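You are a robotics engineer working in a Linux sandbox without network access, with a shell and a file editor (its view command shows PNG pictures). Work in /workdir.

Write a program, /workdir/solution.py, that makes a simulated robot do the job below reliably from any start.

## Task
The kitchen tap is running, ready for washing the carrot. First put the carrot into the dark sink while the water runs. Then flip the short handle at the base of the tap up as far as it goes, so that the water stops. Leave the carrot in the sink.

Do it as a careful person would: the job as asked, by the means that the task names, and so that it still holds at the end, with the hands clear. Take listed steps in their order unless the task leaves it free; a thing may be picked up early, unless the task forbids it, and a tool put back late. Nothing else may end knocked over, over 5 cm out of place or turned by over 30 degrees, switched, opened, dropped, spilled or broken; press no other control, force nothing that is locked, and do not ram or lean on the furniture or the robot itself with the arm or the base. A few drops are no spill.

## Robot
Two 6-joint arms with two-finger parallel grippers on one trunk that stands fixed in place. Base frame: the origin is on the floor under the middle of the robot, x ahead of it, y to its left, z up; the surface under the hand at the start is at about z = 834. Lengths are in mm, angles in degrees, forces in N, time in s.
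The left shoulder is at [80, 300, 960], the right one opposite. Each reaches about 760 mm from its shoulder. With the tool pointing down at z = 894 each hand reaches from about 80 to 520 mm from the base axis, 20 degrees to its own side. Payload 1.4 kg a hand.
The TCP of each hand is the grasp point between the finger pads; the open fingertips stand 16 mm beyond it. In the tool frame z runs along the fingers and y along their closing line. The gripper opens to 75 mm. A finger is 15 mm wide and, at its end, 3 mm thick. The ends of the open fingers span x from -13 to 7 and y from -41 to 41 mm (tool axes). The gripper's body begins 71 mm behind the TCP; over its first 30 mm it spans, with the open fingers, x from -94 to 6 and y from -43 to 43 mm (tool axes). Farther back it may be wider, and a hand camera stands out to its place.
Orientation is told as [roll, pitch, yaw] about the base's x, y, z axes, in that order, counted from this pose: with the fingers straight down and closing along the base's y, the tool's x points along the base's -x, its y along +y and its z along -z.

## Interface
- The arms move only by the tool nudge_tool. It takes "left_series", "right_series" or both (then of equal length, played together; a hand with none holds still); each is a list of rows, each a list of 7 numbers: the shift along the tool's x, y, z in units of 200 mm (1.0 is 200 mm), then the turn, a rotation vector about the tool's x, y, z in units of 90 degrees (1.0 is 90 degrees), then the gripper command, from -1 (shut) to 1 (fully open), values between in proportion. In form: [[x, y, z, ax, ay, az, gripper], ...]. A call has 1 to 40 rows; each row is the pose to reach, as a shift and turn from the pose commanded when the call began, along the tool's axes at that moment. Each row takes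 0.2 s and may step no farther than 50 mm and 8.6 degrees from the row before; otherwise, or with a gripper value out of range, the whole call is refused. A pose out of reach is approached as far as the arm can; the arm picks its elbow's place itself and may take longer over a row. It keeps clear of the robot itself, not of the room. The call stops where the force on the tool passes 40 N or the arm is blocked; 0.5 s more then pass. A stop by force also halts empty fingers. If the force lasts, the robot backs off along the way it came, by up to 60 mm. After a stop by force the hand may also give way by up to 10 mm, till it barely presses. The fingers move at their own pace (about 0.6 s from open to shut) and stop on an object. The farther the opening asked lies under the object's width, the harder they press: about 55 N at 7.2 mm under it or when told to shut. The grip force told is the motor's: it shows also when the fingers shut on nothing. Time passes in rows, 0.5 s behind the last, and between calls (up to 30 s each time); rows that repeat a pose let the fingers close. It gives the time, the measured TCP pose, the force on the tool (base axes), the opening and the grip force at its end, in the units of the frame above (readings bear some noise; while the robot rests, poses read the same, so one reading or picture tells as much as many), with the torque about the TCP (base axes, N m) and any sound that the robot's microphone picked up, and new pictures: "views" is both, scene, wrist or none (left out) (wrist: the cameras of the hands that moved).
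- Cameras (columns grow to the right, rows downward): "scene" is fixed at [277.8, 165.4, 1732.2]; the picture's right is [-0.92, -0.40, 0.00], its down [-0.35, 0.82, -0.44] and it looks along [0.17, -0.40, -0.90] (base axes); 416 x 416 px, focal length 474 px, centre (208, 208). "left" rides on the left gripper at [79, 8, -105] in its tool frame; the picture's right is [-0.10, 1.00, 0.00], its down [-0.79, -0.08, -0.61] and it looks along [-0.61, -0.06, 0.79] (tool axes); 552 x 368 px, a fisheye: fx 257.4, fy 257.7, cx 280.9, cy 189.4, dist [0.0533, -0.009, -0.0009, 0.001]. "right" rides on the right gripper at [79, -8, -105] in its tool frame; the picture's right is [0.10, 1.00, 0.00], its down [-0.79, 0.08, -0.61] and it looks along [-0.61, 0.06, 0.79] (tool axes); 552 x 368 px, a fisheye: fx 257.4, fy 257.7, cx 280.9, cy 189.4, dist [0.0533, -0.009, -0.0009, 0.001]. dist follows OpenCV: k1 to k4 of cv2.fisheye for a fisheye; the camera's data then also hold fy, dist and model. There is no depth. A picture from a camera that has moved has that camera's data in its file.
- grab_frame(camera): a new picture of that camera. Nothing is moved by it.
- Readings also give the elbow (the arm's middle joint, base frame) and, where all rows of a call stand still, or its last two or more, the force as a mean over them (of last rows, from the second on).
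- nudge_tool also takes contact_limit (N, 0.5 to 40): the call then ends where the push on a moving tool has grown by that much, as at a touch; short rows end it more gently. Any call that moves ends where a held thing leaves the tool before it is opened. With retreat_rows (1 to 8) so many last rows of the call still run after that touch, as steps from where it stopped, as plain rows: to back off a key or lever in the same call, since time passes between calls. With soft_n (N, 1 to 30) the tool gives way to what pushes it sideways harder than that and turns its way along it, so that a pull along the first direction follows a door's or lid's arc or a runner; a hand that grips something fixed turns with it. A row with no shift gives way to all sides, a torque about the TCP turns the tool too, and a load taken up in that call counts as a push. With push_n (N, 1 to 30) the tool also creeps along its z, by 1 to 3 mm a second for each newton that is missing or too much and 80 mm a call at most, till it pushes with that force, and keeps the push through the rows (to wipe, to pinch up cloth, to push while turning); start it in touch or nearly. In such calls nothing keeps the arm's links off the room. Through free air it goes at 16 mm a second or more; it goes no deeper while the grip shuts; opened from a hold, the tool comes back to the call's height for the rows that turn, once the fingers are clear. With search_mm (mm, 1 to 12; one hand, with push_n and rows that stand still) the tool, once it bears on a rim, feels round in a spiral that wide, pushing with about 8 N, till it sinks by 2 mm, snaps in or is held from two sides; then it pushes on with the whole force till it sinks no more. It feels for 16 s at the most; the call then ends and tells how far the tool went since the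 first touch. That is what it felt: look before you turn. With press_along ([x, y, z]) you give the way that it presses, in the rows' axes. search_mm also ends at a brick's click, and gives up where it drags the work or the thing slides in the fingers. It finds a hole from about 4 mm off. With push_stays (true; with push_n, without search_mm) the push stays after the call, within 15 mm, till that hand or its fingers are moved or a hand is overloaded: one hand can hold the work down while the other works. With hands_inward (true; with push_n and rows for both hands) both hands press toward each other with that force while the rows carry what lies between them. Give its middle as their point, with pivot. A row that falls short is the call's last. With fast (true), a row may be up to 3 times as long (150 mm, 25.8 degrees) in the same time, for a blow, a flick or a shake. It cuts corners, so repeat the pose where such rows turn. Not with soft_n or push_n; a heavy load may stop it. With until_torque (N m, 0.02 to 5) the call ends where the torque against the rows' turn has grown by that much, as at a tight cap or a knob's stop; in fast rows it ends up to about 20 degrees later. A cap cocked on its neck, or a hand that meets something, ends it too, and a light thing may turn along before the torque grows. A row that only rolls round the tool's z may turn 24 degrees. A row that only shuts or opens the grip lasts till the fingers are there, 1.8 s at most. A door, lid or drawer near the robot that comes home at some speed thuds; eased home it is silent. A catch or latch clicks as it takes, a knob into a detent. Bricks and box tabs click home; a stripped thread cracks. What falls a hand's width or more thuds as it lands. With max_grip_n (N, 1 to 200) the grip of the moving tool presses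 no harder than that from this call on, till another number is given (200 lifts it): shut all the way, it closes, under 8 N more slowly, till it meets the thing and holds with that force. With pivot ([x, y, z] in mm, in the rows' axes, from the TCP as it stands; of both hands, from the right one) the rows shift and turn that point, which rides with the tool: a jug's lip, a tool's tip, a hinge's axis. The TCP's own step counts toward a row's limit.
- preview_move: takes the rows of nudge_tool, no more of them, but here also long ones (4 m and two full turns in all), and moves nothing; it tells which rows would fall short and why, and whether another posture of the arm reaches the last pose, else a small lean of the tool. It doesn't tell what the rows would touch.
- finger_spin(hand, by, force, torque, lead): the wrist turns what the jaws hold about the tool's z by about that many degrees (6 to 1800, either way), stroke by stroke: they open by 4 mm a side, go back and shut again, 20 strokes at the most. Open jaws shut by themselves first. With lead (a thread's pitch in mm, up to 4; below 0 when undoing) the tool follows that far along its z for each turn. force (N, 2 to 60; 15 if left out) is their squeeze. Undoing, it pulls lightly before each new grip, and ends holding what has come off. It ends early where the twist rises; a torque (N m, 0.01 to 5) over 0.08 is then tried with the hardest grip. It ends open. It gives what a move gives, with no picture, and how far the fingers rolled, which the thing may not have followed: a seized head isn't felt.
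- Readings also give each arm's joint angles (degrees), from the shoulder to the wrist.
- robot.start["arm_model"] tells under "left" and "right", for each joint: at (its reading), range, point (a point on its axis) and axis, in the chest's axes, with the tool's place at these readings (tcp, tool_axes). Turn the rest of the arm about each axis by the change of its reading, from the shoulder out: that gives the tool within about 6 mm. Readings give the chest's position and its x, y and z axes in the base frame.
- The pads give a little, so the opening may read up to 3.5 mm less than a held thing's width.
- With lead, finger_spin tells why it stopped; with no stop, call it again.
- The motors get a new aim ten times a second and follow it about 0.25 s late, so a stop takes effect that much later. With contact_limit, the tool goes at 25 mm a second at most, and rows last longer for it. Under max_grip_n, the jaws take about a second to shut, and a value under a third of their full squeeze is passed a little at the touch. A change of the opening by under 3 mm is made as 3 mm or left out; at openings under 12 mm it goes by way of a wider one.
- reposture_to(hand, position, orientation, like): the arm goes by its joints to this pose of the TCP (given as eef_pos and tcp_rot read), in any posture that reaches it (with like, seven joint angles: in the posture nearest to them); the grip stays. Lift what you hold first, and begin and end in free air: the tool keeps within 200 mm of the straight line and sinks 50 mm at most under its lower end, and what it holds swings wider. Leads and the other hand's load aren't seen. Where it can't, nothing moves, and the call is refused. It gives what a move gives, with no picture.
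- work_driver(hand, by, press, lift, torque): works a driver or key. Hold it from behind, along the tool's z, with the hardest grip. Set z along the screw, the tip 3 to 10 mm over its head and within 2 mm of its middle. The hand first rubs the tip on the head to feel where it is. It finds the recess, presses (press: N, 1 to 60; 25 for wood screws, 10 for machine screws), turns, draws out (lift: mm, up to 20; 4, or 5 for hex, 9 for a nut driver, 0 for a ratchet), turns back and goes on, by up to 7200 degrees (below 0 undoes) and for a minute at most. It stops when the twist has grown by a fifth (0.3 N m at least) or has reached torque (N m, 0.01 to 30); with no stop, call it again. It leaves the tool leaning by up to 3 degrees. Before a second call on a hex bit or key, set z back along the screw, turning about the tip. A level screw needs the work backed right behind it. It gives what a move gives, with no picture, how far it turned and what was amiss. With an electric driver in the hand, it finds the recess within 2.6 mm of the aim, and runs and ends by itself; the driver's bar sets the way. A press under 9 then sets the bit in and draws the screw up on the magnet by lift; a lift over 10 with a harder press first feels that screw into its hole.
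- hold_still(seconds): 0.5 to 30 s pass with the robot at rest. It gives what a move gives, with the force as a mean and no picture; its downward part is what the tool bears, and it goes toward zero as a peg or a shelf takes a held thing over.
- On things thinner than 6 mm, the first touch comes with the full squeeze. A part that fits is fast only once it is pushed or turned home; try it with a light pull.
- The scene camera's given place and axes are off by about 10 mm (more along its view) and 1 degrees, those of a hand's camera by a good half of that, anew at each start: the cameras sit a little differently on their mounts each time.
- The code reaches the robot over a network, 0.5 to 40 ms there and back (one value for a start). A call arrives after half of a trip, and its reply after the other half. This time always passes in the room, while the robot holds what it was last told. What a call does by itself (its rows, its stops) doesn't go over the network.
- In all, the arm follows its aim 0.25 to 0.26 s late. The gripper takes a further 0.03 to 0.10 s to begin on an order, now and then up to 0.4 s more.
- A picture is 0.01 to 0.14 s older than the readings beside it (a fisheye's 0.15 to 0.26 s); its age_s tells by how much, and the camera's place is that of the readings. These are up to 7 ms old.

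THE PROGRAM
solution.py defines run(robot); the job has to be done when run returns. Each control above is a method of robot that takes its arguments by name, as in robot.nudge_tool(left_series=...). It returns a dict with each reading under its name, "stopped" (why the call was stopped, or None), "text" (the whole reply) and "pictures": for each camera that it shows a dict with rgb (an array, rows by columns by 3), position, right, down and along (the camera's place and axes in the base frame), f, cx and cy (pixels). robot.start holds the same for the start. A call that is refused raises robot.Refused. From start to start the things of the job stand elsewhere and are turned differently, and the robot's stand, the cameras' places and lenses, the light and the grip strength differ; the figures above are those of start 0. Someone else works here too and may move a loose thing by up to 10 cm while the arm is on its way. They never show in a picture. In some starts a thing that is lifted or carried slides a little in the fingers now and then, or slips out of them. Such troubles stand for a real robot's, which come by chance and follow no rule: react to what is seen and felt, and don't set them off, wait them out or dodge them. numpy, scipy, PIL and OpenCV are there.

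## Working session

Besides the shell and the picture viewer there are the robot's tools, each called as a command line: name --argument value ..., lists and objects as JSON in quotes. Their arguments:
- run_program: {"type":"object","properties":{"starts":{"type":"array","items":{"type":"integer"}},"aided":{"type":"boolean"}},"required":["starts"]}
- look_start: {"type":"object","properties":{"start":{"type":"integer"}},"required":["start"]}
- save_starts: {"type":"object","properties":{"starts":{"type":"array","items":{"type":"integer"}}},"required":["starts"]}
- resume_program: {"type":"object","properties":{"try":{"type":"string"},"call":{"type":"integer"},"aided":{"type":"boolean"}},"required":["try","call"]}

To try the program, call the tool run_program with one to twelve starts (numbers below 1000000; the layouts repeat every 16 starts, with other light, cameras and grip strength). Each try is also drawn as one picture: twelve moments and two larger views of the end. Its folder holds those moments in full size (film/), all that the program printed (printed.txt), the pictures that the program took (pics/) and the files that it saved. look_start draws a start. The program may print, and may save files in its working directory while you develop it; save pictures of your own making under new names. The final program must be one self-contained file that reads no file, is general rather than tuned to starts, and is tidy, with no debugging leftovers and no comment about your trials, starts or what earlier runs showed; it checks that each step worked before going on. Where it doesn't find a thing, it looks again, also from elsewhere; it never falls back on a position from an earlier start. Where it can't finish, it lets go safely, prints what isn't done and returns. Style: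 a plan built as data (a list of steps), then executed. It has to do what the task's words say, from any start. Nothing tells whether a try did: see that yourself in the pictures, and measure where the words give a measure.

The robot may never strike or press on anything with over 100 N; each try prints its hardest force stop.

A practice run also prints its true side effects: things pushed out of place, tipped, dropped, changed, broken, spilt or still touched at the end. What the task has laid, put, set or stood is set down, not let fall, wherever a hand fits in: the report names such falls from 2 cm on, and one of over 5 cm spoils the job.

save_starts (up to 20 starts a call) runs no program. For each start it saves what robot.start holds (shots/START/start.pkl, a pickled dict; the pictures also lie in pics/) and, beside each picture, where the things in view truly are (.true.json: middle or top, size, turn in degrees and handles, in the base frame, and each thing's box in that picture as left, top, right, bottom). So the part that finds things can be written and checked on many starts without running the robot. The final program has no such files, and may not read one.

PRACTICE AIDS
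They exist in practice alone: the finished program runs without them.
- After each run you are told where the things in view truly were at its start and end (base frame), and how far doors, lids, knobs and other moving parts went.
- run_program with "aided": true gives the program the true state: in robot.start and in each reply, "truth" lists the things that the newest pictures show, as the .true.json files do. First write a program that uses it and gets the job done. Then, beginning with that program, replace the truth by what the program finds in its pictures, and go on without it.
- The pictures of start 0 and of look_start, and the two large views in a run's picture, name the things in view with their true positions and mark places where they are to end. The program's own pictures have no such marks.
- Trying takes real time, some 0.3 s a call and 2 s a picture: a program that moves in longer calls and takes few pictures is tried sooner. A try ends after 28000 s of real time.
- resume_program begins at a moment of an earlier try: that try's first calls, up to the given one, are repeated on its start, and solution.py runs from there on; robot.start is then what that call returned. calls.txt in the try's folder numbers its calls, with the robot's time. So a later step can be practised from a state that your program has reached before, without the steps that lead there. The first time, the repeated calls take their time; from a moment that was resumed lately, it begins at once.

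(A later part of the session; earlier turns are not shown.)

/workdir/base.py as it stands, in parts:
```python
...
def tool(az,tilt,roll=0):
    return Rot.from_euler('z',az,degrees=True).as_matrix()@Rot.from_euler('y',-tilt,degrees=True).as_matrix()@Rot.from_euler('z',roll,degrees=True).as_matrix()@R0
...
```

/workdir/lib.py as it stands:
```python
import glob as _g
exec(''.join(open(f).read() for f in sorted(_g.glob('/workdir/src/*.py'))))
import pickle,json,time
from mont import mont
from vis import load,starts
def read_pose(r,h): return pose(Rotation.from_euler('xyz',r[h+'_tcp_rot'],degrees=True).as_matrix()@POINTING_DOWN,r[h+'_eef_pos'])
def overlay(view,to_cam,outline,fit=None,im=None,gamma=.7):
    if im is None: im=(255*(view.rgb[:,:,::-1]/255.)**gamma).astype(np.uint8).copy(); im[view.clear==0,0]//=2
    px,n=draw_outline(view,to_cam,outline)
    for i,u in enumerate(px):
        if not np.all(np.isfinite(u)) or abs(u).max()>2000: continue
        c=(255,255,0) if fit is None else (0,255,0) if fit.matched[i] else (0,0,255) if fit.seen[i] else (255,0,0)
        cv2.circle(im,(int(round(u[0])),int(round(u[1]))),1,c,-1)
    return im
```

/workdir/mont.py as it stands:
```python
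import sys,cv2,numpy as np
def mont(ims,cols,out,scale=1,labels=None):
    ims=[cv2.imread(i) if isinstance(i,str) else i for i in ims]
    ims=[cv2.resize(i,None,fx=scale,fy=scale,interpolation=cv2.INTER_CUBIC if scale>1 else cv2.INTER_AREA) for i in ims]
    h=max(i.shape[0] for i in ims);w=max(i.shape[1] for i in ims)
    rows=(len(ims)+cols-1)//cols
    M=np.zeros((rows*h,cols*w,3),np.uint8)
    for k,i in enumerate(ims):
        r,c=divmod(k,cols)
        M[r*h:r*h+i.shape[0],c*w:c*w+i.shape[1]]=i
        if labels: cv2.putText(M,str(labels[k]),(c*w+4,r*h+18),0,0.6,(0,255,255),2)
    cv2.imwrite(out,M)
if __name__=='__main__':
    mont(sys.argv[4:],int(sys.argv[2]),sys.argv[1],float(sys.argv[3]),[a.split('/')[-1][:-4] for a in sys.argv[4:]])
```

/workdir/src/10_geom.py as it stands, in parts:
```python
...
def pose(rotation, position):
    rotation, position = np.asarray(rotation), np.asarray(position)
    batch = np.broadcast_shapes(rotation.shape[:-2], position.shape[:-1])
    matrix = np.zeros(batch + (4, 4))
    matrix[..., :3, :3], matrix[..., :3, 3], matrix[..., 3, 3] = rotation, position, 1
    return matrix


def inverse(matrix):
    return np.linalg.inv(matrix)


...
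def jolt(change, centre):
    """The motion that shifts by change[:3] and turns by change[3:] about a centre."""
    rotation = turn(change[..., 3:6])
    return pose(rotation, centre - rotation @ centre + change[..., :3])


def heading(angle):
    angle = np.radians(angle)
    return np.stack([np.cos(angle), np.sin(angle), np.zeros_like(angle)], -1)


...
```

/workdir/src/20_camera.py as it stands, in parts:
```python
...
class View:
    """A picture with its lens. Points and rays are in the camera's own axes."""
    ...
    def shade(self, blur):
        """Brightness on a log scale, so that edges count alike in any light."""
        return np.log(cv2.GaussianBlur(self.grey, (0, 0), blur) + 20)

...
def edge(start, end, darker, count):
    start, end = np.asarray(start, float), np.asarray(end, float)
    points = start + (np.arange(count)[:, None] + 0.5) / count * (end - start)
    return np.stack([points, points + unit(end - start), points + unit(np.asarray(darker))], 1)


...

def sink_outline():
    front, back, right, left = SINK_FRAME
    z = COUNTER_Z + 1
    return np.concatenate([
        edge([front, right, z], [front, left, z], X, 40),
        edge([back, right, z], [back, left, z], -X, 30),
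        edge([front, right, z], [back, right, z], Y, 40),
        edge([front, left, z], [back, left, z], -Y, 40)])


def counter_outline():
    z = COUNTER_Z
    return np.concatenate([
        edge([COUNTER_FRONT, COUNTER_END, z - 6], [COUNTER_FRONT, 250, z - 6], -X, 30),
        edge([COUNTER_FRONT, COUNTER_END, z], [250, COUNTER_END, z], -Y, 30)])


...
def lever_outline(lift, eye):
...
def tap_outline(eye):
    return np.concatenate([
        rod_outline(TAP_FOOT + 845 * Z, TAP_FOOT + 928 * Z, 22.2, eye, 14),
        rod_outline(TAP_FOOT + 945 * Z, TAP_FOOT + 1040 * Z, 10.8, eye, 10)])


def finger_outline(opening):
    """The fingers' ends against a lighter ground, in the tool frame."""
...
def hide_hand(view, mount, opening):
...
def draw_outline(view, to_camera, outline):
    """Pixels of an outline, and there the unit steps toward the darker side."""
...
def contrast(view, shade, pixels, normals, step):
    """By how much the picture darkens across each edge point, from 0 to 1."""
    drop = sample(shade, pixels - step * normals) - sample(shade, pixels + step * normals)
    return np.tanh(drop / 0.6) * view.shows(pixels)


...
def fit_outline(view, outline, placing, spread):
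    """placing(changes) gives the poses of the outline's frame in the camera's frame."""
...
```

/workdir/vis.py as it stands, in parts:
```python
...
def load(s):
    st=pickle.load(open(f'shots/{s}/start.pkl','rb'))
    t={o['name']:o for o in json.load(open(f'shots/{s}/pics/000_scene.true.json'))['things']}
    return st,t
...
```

View /workdir/tmp/a.png

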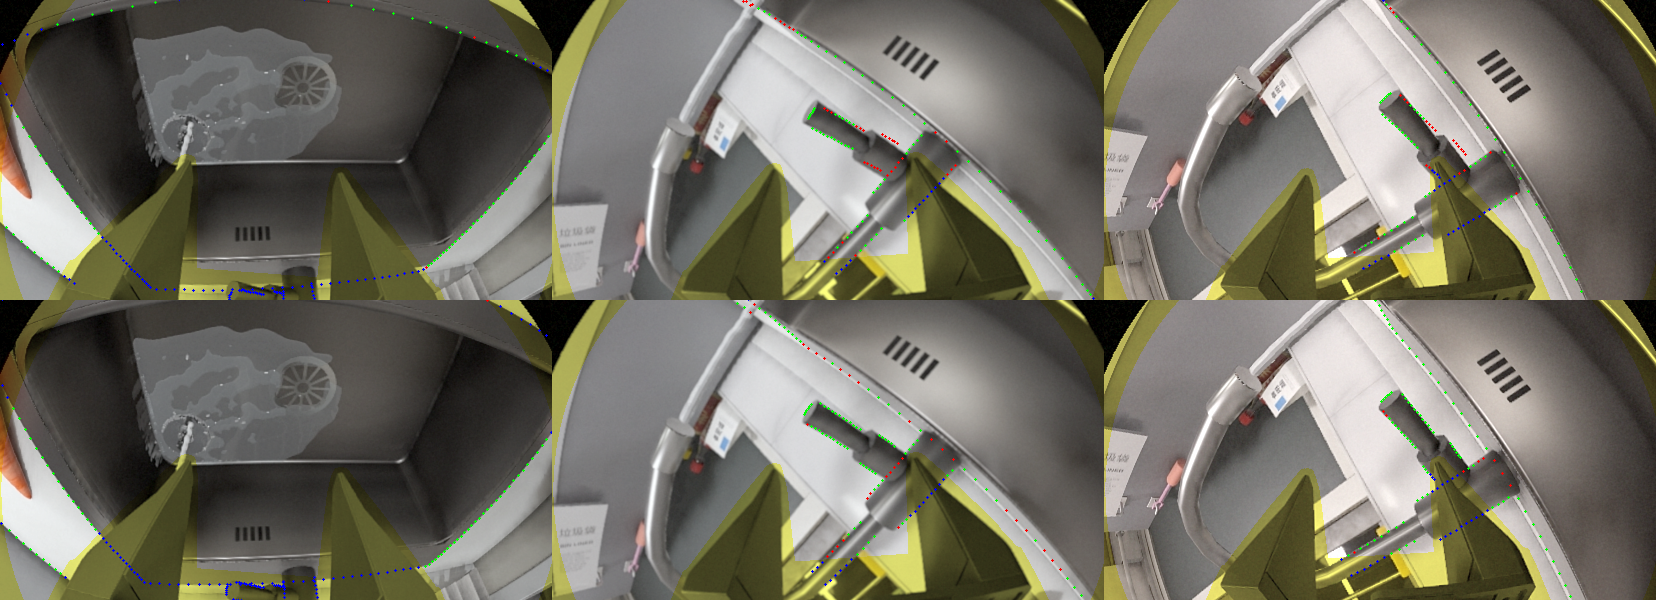

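```bash
cd /workdir; python3 - <<'E'
p='src/20_camera.py'; s=open(p).read()
a=s.index("def sink_outline"); b=s.index("def counter_outline")
s=s[:a]+'''def dark_rectangle(front, back, right, left, z, corner, count):
    return np.concatenate([
        edge([front, right + corner, z], [front, left - corner, z], X, count),
        edge([back, right + corner, z], [back, left - corner, z], -X, count),
        edge([front + corner, right, z], [back - corner, right, z], Y, count),
        edge([front + corner, left, z], [back - corner, left, z], -Y, count)])


def sink_outline():
    depth, width = BASIN_HALF
    return np.concatenate([dark_rectangle(*SINK_FRAME, COUNTER_Z + 1, 0, 36),
                           dark_rectangle(-depth, depth, -width, width, COUNTER_Z, 30, 20)])


'''+s[b:]
open(p,'w').write(s)
E
cat > an5.py <<'E'
from lib import *
R=[[] for _ in range(4)]
for run in ('006_start0','006_start9','006_start13'):
    L=pickle.load(open(f'runs/{run}/log.pkl','rb')); t=pickle.load(open(f'runs/{run}/truth.pkl','rb'))
    K=pose(np.eye(3),[*t['sink']['top'][:2],0]); mounts={}
    for i,l in enumerate(L):
        h=l['cam']; v=View(l['pic']); T=read_pose(l['read'],h); mount=inverse(T)@v.pose
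        if l['tag']=='cal':
            o=finger_outline(75); pl=lambda c: inverse(jolt(c,mount[:3,3])@mount)
            f=fit_outline(v,o,pl,[7,7,7,.4,.4,.4]); mounts[h]=inverse(pl(f.change)); continue
        hide_hand(v,mounts[h],75)
        Tk=inverse(K)@T; eye=(Tk@mounts[h])[:3,3]
        o=np.concatenate([sink_outline(),counter_outline(),tap_outline(eye),lever_outline(0,eye)])
        pl=lambda c: inverse(jolt(c,Tk[:3,3])@Tk@mounts[h])
        f=fit_outline(v,o,pl,[8,8,8,2.5,2.5,2.5])
        s=''
        for k in range(4):
            e=o[144+20*k:164+20*k]; d=e[:,2]-e[:,0]; offs=np.arange(-12,12.1,.5); sc=[]
            for a in offs:
                px,n=draw_outline(v,pl(f.change),e+a*d[:,None]); sc.append(contrast(v,v.shade(.8),px,n,1).sum())
            if max(sc)>3: s+=f' {"FBRL"[k]}:{offs[np.argmax(sc)]}({max(sc):.0f})'
        print('  ',i,f.change.round(1),f.matched.sum(),f.seen.sum(),s)
E
python3 an5.py
```

```text
   1 [ 1.2  1.4 -0.3 -0.1  1.9 -1.2] 164 199  F:0.5(7) B:0.5(3) R:0.0(7)
   2 [ 1.   2.9 -0.7 -0.1  1.7 -1.1] 120 169  B:1.0(5)
   3 [ 1.3  0.6  1.1 -0.1  1.1 -1.2] 116 135  F:0.5(8) R:0.0(3)
   4 [-13.4  -1.2   6.8   2.9   2.6  -1.1] 66 83  R:-0.5(5)
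   5 [ 2.2 -1.2  3.2 -0.7  2.1 -1.4] 126 165  B:2.5(5)
   6 [ 3.  -6.2 -2.9 -1.3  2.  -1.3] 109 135  F:-4.0(5) B:1.5(9)
   7 [ 2.1 -5.4 -1.1 -1.4  1.5 -1.6] 79 111  F:0.5(6) B:3.0(5) L:0.5(3)
   8 [ 0.9 -6.9 -2.3 -1.5  1.1 -1.5] 97 130  F:0.5(3) B:0.0(4)
   10 [ 1.2  4.2  1.1  1.6  2.4 -0.2] 239 271  F:0.0(7) B:3.5(7) L:0.0(10)
   11 [ 1.2  5.  -7.6  1.8  2.4 -0.3] 222 270  F:1.0(5) B:4.0(7) L:0.5(6)
   12 [ -7.9   6.1 -11.2   2.    1.9   1.4] 139 194  B:-4.0(5)
   13 [ -3.4   2.9 -16.7   1.7   1.2   0.2] 103 149  B:1.0(9)
   14 [ -2.4  -1.4 -15.4   2.    1.7   0.5] 84 107  B:-1.0(4)
   15 [ -1.3   1.4 -15.3   2.3   1.5   1.9] 67 88 
   16 [ -0.4   4.4 -16.8   1.8   1.9   0.6] 90 101  B:-1.5(6)
   17 [  7.6   4.  -15.1   1.9   2.4   0.1] 146 207  B:-12.0(5)
   18 [ 11.7   2.5 -15.5   2.2   2.2  -0.5] 104 143 
   19 [ 11.1   2.7 -15.9   2.2   2.3   0.2] 96 131  B:-12.0(4)
   1 [ 0.6  5.2  2.5  0.2 -2.7  2.9] 176 212  F:0.5(6) R:-0.5(8) L:-2.5(5)
   2 [ 1.   3.2  2.3 -0.1 -2.8  2.8] 135 179  F:1.0(4) B:1.0(3)
   3 [ 2.4  3.   0.6  0.6 -2.9  2.6] 128 141  F:1.5(13) R:0.0(4)
   4 [ 1.8  4.7  0.5  0.6 -2.9  2.9] 147 164  F:1.0(11) R:0.0(4) L:-5.0(4)
   5 [ 0.   4.3  3.3  0.7 -2.4  2.4] 153 189  B:4.0(4)
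   6 [-2.1  2.2  2.9  0.  -2.5  2.5] 135 155  F:1.0(5) B:2.0(9)
   7 [ 0.2  4.7  3.1 -0.1 -2.6  2.3] 119 141  F:0.5(4) B:3.0(7)
   8 [-0.6  4.2  2.4 -0.  -2.5  2.4] 120 136  F:0.5(3) B:3.0(6)
   10 [ 0.8 -2.2  6.  -1.  -0.3  1.2] 244 282  F:-0.5(6) B:3.0(7) L:0.0(11)
   11 [-2.2  1.3  3.4 -1.3 -0.4  0.7] 221 268  F:0.5(6) B:3.5(9) L:0.5(5)
   12 [-0.6  2.7  2.9 -1.2  0.1  0.2] 146 191  B:-10.0(6)
   13 [-13.    1.3   1.4  -0.8  -0.6   0.1] 110 145  B:-0.5(10)
   14 [-2.4  3.4  2.3 -0.6  0.3 -0.6] 90 106  B:-10.5(4)
   15 [-1.1  5.8  1.8 -0.5  0.4 -0.1] 68 84 
   16 [-14.7  -1.1   0.7  -0.6  -0.4   1.1] 94 114  B:-2.5(8)
   17 [-1.6  2.9  1.7 -1.1  0.2 -0.6] 156 202  B:-9.5(4) R:12.0(3)
   18 [-1.4  2.2  1.2 -0.8  0.2 -0.4] 108 134  B:-8.5(3)
   19 [-2.1  2.9  1.2 -0.8  0.3 -0.3] 93 120  B:-12.0(5)
   1 [ 3.2  1.4  4.  -3.  -3.   2.4] 162 192  F:0.5(6) R:-1.0(7) L:-4.5(4)
   2 [ 2.7  1.6  3.  -3.3 -2.5  2.6] 101 120  B:-2.5(3)
   3 [ 4.2  2.1  3.1 -3.  -3.2  2.8] 81 93 
   4 [ 1.9  1.2 -0.  -3.  -2.   3.2] 70 83  R:-2.5(4)
   5 [ 1.9  1.6  2.1 -2.5 -3.1  2.7] 111 137  B:4.0(3) R:-0.5(4)
   6 [ 0.2  3.3  2.2 -2.3 -3.9  2.1] 124 142  F:1.0(4) B:2.5(7)
   7 [ 2.8  3.   1.5 -2.3 -4.1  2.2] 98 119  F:0.5(4) B:2.5(4) R:0.5(7) L:-11.5(3)
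   8 [ 2.   8.6  4.4 -2.5 -4.3  1.7] 102 143  F:0.5(3) B:0.5(6)
   10 [-1.3 -2.8  6.  -0.6 -1.   4.3] 246 286  F:-0.5(6) B:3.5(7) L:0.0(13)
   11 [-3.   1.2  4.2 -2.2 -0.2  3.7] 220 259  F:0.5(6) B:3.0(9) L:0.0(6)
   12 [-3.5  2.1  3.3 -2.6  1.   2.9] 148 193  B:-9.5(7)
   13 [-9.7  9.  -6.8 -3.6 -5.  -1.9] 92 148 
   14 [-5.7  5.9  5.9 -2.6  1.9 -0.8] 88 105  B:-6.5(4)
   15 [-3.6  6.3  5.9 -2.4  2.   0.4] 66 82  B:-8.5(4)
   16 [-16.4   0.8   3.6  -2.8   1.3   2. ] 112 132  B:0.0(10)
   17 [-3.1  3.5  2.  -3.2  1.7  0.7] 162 203  B:-10.5(5) R:12.0(4)
   18 [-3.4  3.3  0.8 -3.3  1.8  0.6] 115 140  B:0.0(3)
   19 [-4.9  4.3  0.5 -3.3  1.7  0.7] 98 128  B:-11.5(5)
```

```bash
cd /workdir; python3 - <<'E'
p='src/20_camera.py'; s=open(p).read()
a=s.index("def dark_rectangle"); b=s.index("def counter_outline")
s=s[:a]+'''def sink_outline():
    """The dark frame against the counter, and three rims of the darker basin in it."""
    front, back, right, left = SINK_FRAME
    depth, width = BASIN_HALF
    z = COUNTER_Z + 1
    return np.concatenate([
        edge([front, right, z], [front, left, z], X, 36),
        edge([back, right, z], [back, left, z], -X, 36),
        edge([front, right, z], [back, right, z], Y, 36),
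        edge([front, left, z], [back, left, z], -Y, 36),
        edge([-depth, 30 - width, z - 1], [-depth, width - 30, z - 1], X, 20),
        edge([30 - depth, -width, z - 1], [depth - 30, -width, z - 1], Y, 12),
        edge([30 - depth, width, z - 1], [depth - 30, width, z - 1], -Y, 12)])


'''+s[b:]
open(p,'w').write(s)
E
cat > src/40_arm.py <<'E'
# ---------------------------------------------------------------- the arm

UPPER_ARM, FOREARM, FOREARM_CRANK, WRIST = 264.0, 245.0, 60.0, 73.9
SHOULDER_OUT = 20.0
WRIST_TO_TCP = np.array([44.0, 0.0, 166.3])
# Joints: swing, shoulder, elbow, wrist pitch, wrist side, roll.
JOINT_LOW = np.array([-140.0, -80.0, 28.0, -84.0, -80.0, -113.0])
JOINT_HIGH = np.array([140.0, 110.0, 160.0, 84.0, 80.0, 113.0])

Posture = namedtuple('Posture', 'tool elbow crank pitch_joint wrist forward axes')


def posture(base, joints):
    """Where the parts of an arm are at these joint angles (one set or a batch)."""
    swing, shoulder, elbow, pitch, side, roll = np.moveaxis(joints, -1, 0)
    out = heading(swing)

    def raised(angle):
        angle = np.radians(angle)[..., None]
        return out * np.sin(angle) + Z * np.cos(angle)

    elbow_at = base + SHOULDER_OUT * out + UPPER_ARM * raised(shoulder)
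    crank_at = elbow_at + FOREARM_CRANK * raised(shoulder + elbow - 90)
    pitch_at = crank_at + FOREARM * raised(shoulder + elbow)
    down, forward = raised(shoulder + elbow + pitch), raised(shoulder + elbow + pitch - 90)
    wrist_at, across = pitch_at + WRIST * down, np.cross(Z, out)
    side, roll = np.radians(side)[..., None], np.radians(roll)[..., None]
    z = down * np.cos(side) - across * np.sin(side)
    y = across * np.cos(side) + down * np.sin(side)
    axes = np.stack([y * np.sin(roll) - forward * np.cos(roll),
                     y * np.cos(roll) + forward * np.sin(roll), z], -1)
    joint_axes = np.stack([Z + 0 * z, across, across, across, -forward, z], -2)
    return Posture(pose(axes, wrist_at + axes @ WRIST_TO_TCP),
                   elbow_at, crank_at, pitch_at, wrist_at, forward, joint_axes)


def joints_for(base, tool):
    """The joint angles for a tool pose; out of reach, the elbow comes out too straight."""
    axes = tool[..., :3, :3]
    wrist = tool[..., :3, 3] - axes @ WRIST_TO_TCP - base
    swing = np.degrees(np.arctan2(wrist[..., 1], wrist[..., 0]))
    out = heading(swing)
    radial, across = (np.einsum('...i,...ij->...j', v, axes) for v in (out, np.cross(Z, out)))
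    lean = np.arctan2(-radial[..., 2], -axes[..., 2, 2]) + np.pi
    side = -np.arcsin(np.clip(across[..., 2], -1, 1))
    roll = np.arctan2(across[..., 0], across[..., 1])
    ahead = np.hypot(wrist[..., 0], wrist[..., 1]) - SHOULDER_OUT - WRIST * np.sin(lean)
    up = wrist[..., 2] - WRIST * np.cos(lean)
    forearm, crank = np.hypot(FOREARM, FOREARM_CRANK), np.arctan2(FOREARM_CRANK, FOREARM)
    bend = np.arccos(np.clip(
        (ahead ** 2 + up ** 2 - UPPER_ARM ** 2 - forearm ** 2) / (2 * UPPER_ARM * forearm), -1, 1))
    shoulder = np.arctan2(ahead, up) - np.arctan2(
        forearm * np.sin(bend), UPPER_ARM + forearm * np.cos(bend))
    angles = np.stack([shoulder, bend + crank, lean - shoulder - bend - crank, side, roll], -1)
    return np.concatenate([swing[..., None], np.degrees(angles)], -1)


E
cat > an6.py <<'E'
from lib import *
np.set_printoptions(suppress=True,linewidth=200)
for run in ('006_start0','006_start9','006_start13'):
    L=pickle.load(open(f'runs/{run}/log.pkl','rb')); t=pickle.load(open(f'runs/{run}/truth.pkl','rb'))
    K=pose(np.eye(3),[*t['sink']['top'][:2],0]); mounts={}; D={'left':[],'right':[]}
    for i,l in enumerate(L):
        h=l['cam']; v=View(l['pic']); T=read_pose(l['read'],h); mount=inverse(T)@v.pose
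        base=np.array([60,300 if h=='left' else -300,960.]); q=joints_for(base,T); P=posture(base,q)
        if run=='006_start0' and i in(3,14): print(q.round(1),l['read'][h+'_joint angles'],abs(P.tool-T).max())
        if l['tag']=='cal':
            o=finger_outline(75); pl=lambda c: inverse(jolt(c,mount[:3,3])@mount)
            f=fit_outline(v,o,pl,[7,7,7,.4,.4,.4]); mounts[h]=inverse(pl(f.change)); prev=None; continue
        hide_hand(v,mounts[h],75)
        Tk=inverse(K)@T; eye=(Tk@mounts[h])[:3,3]
        o=np.concatenate([sink_outline(),counter_outline(),tap_outline(eye),lever_outline(0,eye)])
        c0=np.zeros(6) if prev is None else prev
        pl=lambda c: inverse(jolt(c+c0,Tk[:3,3])@Tk@mounts[h])
        f=fit_outline(v,o,pl,[8,8,8,2.5,2.5,2.5] if prev is None else [5,5,5,1.2,1.2,1.2]); prev=f.change+c0
        D[h].append((i,q,P,prev,f.matched.sum(),f.seen.sum()))
    for h in D:
        base=np.array([60,300 if h=='left' else -300,960.]); A=[];b=[]
        for i,q,P,c,m,n in D[h]:
            J=np.stack([np.r_[(posture(base,q+e*1e-3).tool[:3,3]-P.tool[:3,3])*1e3,P.axes[k]] for k,e in enumerate(np.eye(6))],1)
            R=P.tool[:3,:3]
            A.append(np.c_[J,np.r_[np.eye(3),np.zeros((3,3))],np.r_[R,np.zeros((3,3))],np.r_[np.zeros((3,3)),R]]); b.append(c)
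        A=np.concatenate(A);b=np.concatenate(b); w=np.tile([1/1.5]*3+[1/.3]*3,len(D[h])); pr=np.array([2]*6+[10]*3+[3]*3+[.5]*3)
        x=np.linalg.lstsq(np.r_[A*w[:,None],np.diag(1/pr)],np.r_[b*w,0*pr],rcond=None)[0]
        print(run,h,'dq',x[:6].round(1),'off',x[6:9].round(1),'tool',x[9:].round(1))
        for d,r in zip(D[h],(b-A@x).reshape(-1,6)): print('   ',d[0],d[3].round(1),'res',r.round(1),d[4],d[5])
E
python3 an6.py
```

```text
[ -1.4  32.4  74.3  73.5  -0.8 -50.7] [-1.4, 32.3, 0.0, 74.4, 73.5, 89.2, -50.7] 2.5326962749261384e-16
[-26.4  58.3  92.5 -54.5  17.2 -83.5] [26.4, 58.3, 0.0, 92.6, -54.5, 72.8, 83.5] 1.1368683772161603e-13
006_start0 left dq [ 0.5  0.2 -0.4  3.3  0.7  0.6] off [12.4 -3.  -3. ] tool [ 0.3 -0.4 -4.2 -0.2 -0.1  0. ]
    10 [ 1.4  4.4  1.   1.6  2.5 -0.2] res [ 0.4 -0.9  1.8  0.3 -0.3  0. ] 220 244
    11 [ 0.6  4.7 -7.8  1.7  2.4 -0.2] res [-1.5 -0.8 -0.6  0.1 -0.2  0.1] 213 239
    12 [  3.3   6.5 -12.    1.8   2.3   0.1] res [-1.2  0.6 -1.   0.1 -0.1  0.4] 136 168
    13 [  7.    2.8 -14.4   1.8   2.1  -0.2] res [-1.1 -0.9  0.3 -0.1 -0.3 -0.1] 87 124
    14 [  9.4   2.4 -14.8   1.8   2.4  -0.5] res [-0.5 -0.7 -0.  -0.  -0.1 -0.4] 83 94
    15 [ 11.9   5.3 -15.2   2.    2.4  -0.3] res [ 1.6  2.  -0.1  0.  -0.1 -0.2] 68 80
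    16 [ 10.    5.4 -15.6   1.8   2.6  -0.1] res [ 0.9  1.7 -0.8 -0.1  0.1 -0. ] 79 88
    17 [  8.    4.5 -15.1   1.9   2.4  -0.2] res [ 0.5 -0.4 -0.9 -0.   0.2  0. ] 146 188
    18 [ 11.3   2.5 -15.5   2.2   2.2  -0.3] res [ 0.2 -0.3  0.7  0.1  0.2 -0. ] 100 127
    19 [ 12.5   2.5 -15.9   2.2   2.2  -0.6] res [ 1.  -0.5  0.5  0.1  0.2 -0.3] 90 116
006_start0 right dq [-0.1 -0.1  1.8  0.3  0.3  1. ] off [11.4  0.4  3.3] tool [-0.1  0.9 -3.7  0.3 -0.2  0. ]
    1 [ 1.1  1.3 -0.4 -0.1  1.8 -1.2] res [-0.6  0.3  0.7  0.2  0.   0.1] 153 173
    2 [ 1.2  2.8 -0.6 -0.   1.8 -1.1] res [-0.   1.4 -0.2  0.2 -0.1  0.2] 105 146
    3 [ 1.4  0.7  1.  -0.2  1.2 -1.2] res [ 0.7  0.6 -0.   0.2 -0.5 -0.1] 112 128
    4 [ 4.5  2.8 -0.3 -0.2  2.3 -0.9] res [ 1.   1.7 -0.8  0.1  0.   0.2] 58 70
    5 [ 2.3 -1.2  3.1 -0.7  2.1 -1.4] res [-0.  -0.7  2.3  0.2  0.1 -0.3] 114 152
    6 [ 2.8 -6.6 -3.  -1.3  2.  -1.2] res [-0.3 -1.4 -0.8 -0.2 -0.1  0.1] 94 122
    7 [ 2.  -5.9 -1.2 -1.3  1.6 -1.6] res [-0.4 -1.7 -0.1 -0.1 -0.1 -0.2] 70 86
    8 [ 0.9 -6.9 -2.3 -1.6  1.1 -1.5] res [-0.2 -0.2 -1.  -0.6 -0.2 -0.2] 88 120
006_start9 left dq [ 0.4 -0.1 -0.1 -0.   1.  -0.8] off [ 1.1 -1.7 -0.4] tool [ 0.4 -0.2 -3.8 -0.2 -0.3 -0. ]
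    10 [ 0.9 -2.3  6.2 -1.  -0.2  1.2] res [ 1.1 -0.7  1.8  0.2  0.1  0.2] 223 254
    11 [-2.8  0.9  3.2 -1.3 -0.5  0.9] res [-1.4  1.1 -0.8 -0.1 -0.3  0.3] 204 237
    12 [-2.1  1.9  2.5 -1.2 -0.1  0.6] res [-0.6  0.5 -1.   0.  -0.2  0.4] 136 167
    13 [-1.7  0.   3.5 -0.8  0.4  0.2] res [ 0.7 -2.3  1.   0.   0.1  0.2] 105 123
    14 [-1.9  2.4  2.5 -0.6  0.5 -0.2] res [ 0.3 -0.8 -0.2 -0.  -0.1 -0.1] 88 98
    15 [-1.3  5.9  1.9 -0.5  0.4 -0.2] res [ 0.9  2.4 -0.7  0.  -0.1 -0. ] 68 77
    16 [-2.5  2.1  2.  -0.7  0.5 -0.5] res [-0.2 -1.  -0.4  0.   0.1 -0.4] 85 94
    17 [-1.7  3.   1.7 -1.1  0.2 -0.6] res [ 0.1  0.8 -0.3  0.   0.1 -0.4] 155 184
    18 [-1.1  2.7  1.2 -0.8  0.2 -0.8] res [-0.3 -0.   0.3  0.2  0.  -0.1] 100 121
    19 [-1.2  2.9  1.1 -0.8  0.2 -0.8] res [-0.5 -0.   0.2  0.2 -0.  -0.1] 84 108
006_start9 right dq [-0.3  0.2 -0.4 -2.   0.2 -2.9] off [-11.1   4.3  -0.5] tool [-2.2  0.7 -1.7  0.  -0.5 -0.2]
    1 [ 0.6  5.1  2.4  0.2 -2.6  2.9] res [-0.6  0.6 -0.4  0.2 -0.   0.2] 164 185
    2 [ 0.9  3.2  2.2 -0.1 -2.8  2.8] res [-0.4  1.2  0.1  0.1 -0.1  0.1] 124 157
    3 [ 2.4  3.2  0.7  0.5 -2.9  2.6] res [ 0.7 -1.3  0.5 -0.2 -0.3 -0.2] 124 134
    4 [ 1.8  4.7  0.5  0.6 -2.8  2.9] res [ 0.   1.1  0.5 -0.  -0.1  0.2] 141 152
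    5 [ 0.1  4.3  3.2  0.7 -2.4  2.4] res [-0.6  0.2  2.7  0.1  0.1 -0.4] 144 172
    6 [-2.6  2.   2.3 -0.1 -2.7  2.6] res [-0.6 -1.8 -1.3 -0.1 -0.2  0.1] 122 140
    7 [-0.3  3.9  2.3 -0.1 -2.7  2.5] res [ 1.1  0.3 -0.9 -0.  -0.   0.1] 108 124
    8 [-1.   3.5  1.7 -0.  -2.6  2.6] res [ 0.2 -0.2 -1.3 -0.1  0.1  0.1] 105 119
006_start13 left dq [ 0.1 -0.1  0.  -0.5 -0.6 -3.7] off [-1.4 -1.2  1.3] tool [ 0.5 -0.6 -3.3 -0.5 -0.7 -0.2]
    10 [-1.2 -2.8  6.  -0.6 -0.9  4.3] res [ 0.9 -1.1  1.4  0.1 -0.1  0.2] 226 257
    11 [-4.   0.6  4.  -2.2 -0.2  3.9] res [-0.9  1.6 -0.4 -0.1 -0.3  0.2] 205 229
    12 [-4.3  0.2  2.9 -2.6  0.8  3.7] res [-0.8  0.3 -1.2  0.1 -0.2  0.6] 145 167
    13 [-3.  -3.1  6.4 -2.9  1.9  2.6] res [ 0.2 -3.4  0.8  0.   0.1  0.4] 110 127
    14 [-1.8  0.3  6.9 -2.6  2.5  1.9] res [ 0.1 -1.6  0.1 -0.1  0.   0.1] 87 97
    15 [-0.9  4.3  6.3 -2.6  2.5  1.6] res [ 1.1  2.3 -0.4 -0.  -0.1 -0.1] 67 74
    16 [-2.4  1.5  5.7 -2.8  2.5  1.5] res [ 0.5  0.6 -0.3  0.   0.3 -0.5] 99 109
    17 [-3.5  2.4  2.  -3.2  1.6  1.2] res [ 0.5  1.4 -0.5  0.1  0.1 -0.8] 162 184
    18 [-3.6  3.4  0.8 -3.3  1.7  0.7] res [-0.9 -0.1  0.4  0.2 -0.1  0.2] 105 126
    19 [-3.2  3.5  0.5 -3.3  1.7  0.1] res [-0.6  0.   0.1  0.2 -0.1 -0.3] 93 116
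006_start13 right dq [ 0.7  0.1 -0.1 -2.   3.6 -2.1] off [-7.3  5.4 -0.4] tool [-0.6  0.6 -3.5  0.   0.1 -0.1]
    1 [ 3.1  1.3  3.9 -3.  -3.   2.3] res [-0.1  0.6  0.3  0.3 -0.1  0.2] 148 168
    2 [ 2.4  1.7  2.9 -3.4 -2.6  2.5] res [-0.   1.3 -0.1  0.3 -0.2  0.2] 91 101
    3 [ 4.3  2.3  3.3 -3.1 -3.1  2.9] res [ 0.3  0.5  0.2  0.1 -0.4 -0.1] 79 87
    4 [ 1.9  1.3 -0.1 -3.2 -2.   3.2] res [1.3 1.9 0.4 0.2 0.1 0.1] 64 73
    5 [ 2.   1.5  1.9 -2.5 -3.1  2.7] res [-1.   0.1  2.1  0.1  0.1 -0.2] 102 122
    6 [-0.   3.2  1.6 -2.4 -4.   2.1] res [-0.7 -2.2 -0.8 -0.3 -0.2  0. ] 112 128
    7 [ 2.4  3.6  1.8 -2.4 -4.   2. ] res [ 0.3 -2.2 -0.6 -0.1 -0.1  0. ] 80 96
    8 [ 1.9  8.4  4.3 -2.5 -4.4  1.7] res [-0.3  0.1 -1.4 -0.8 -0.2 -0.4] 94 129
```

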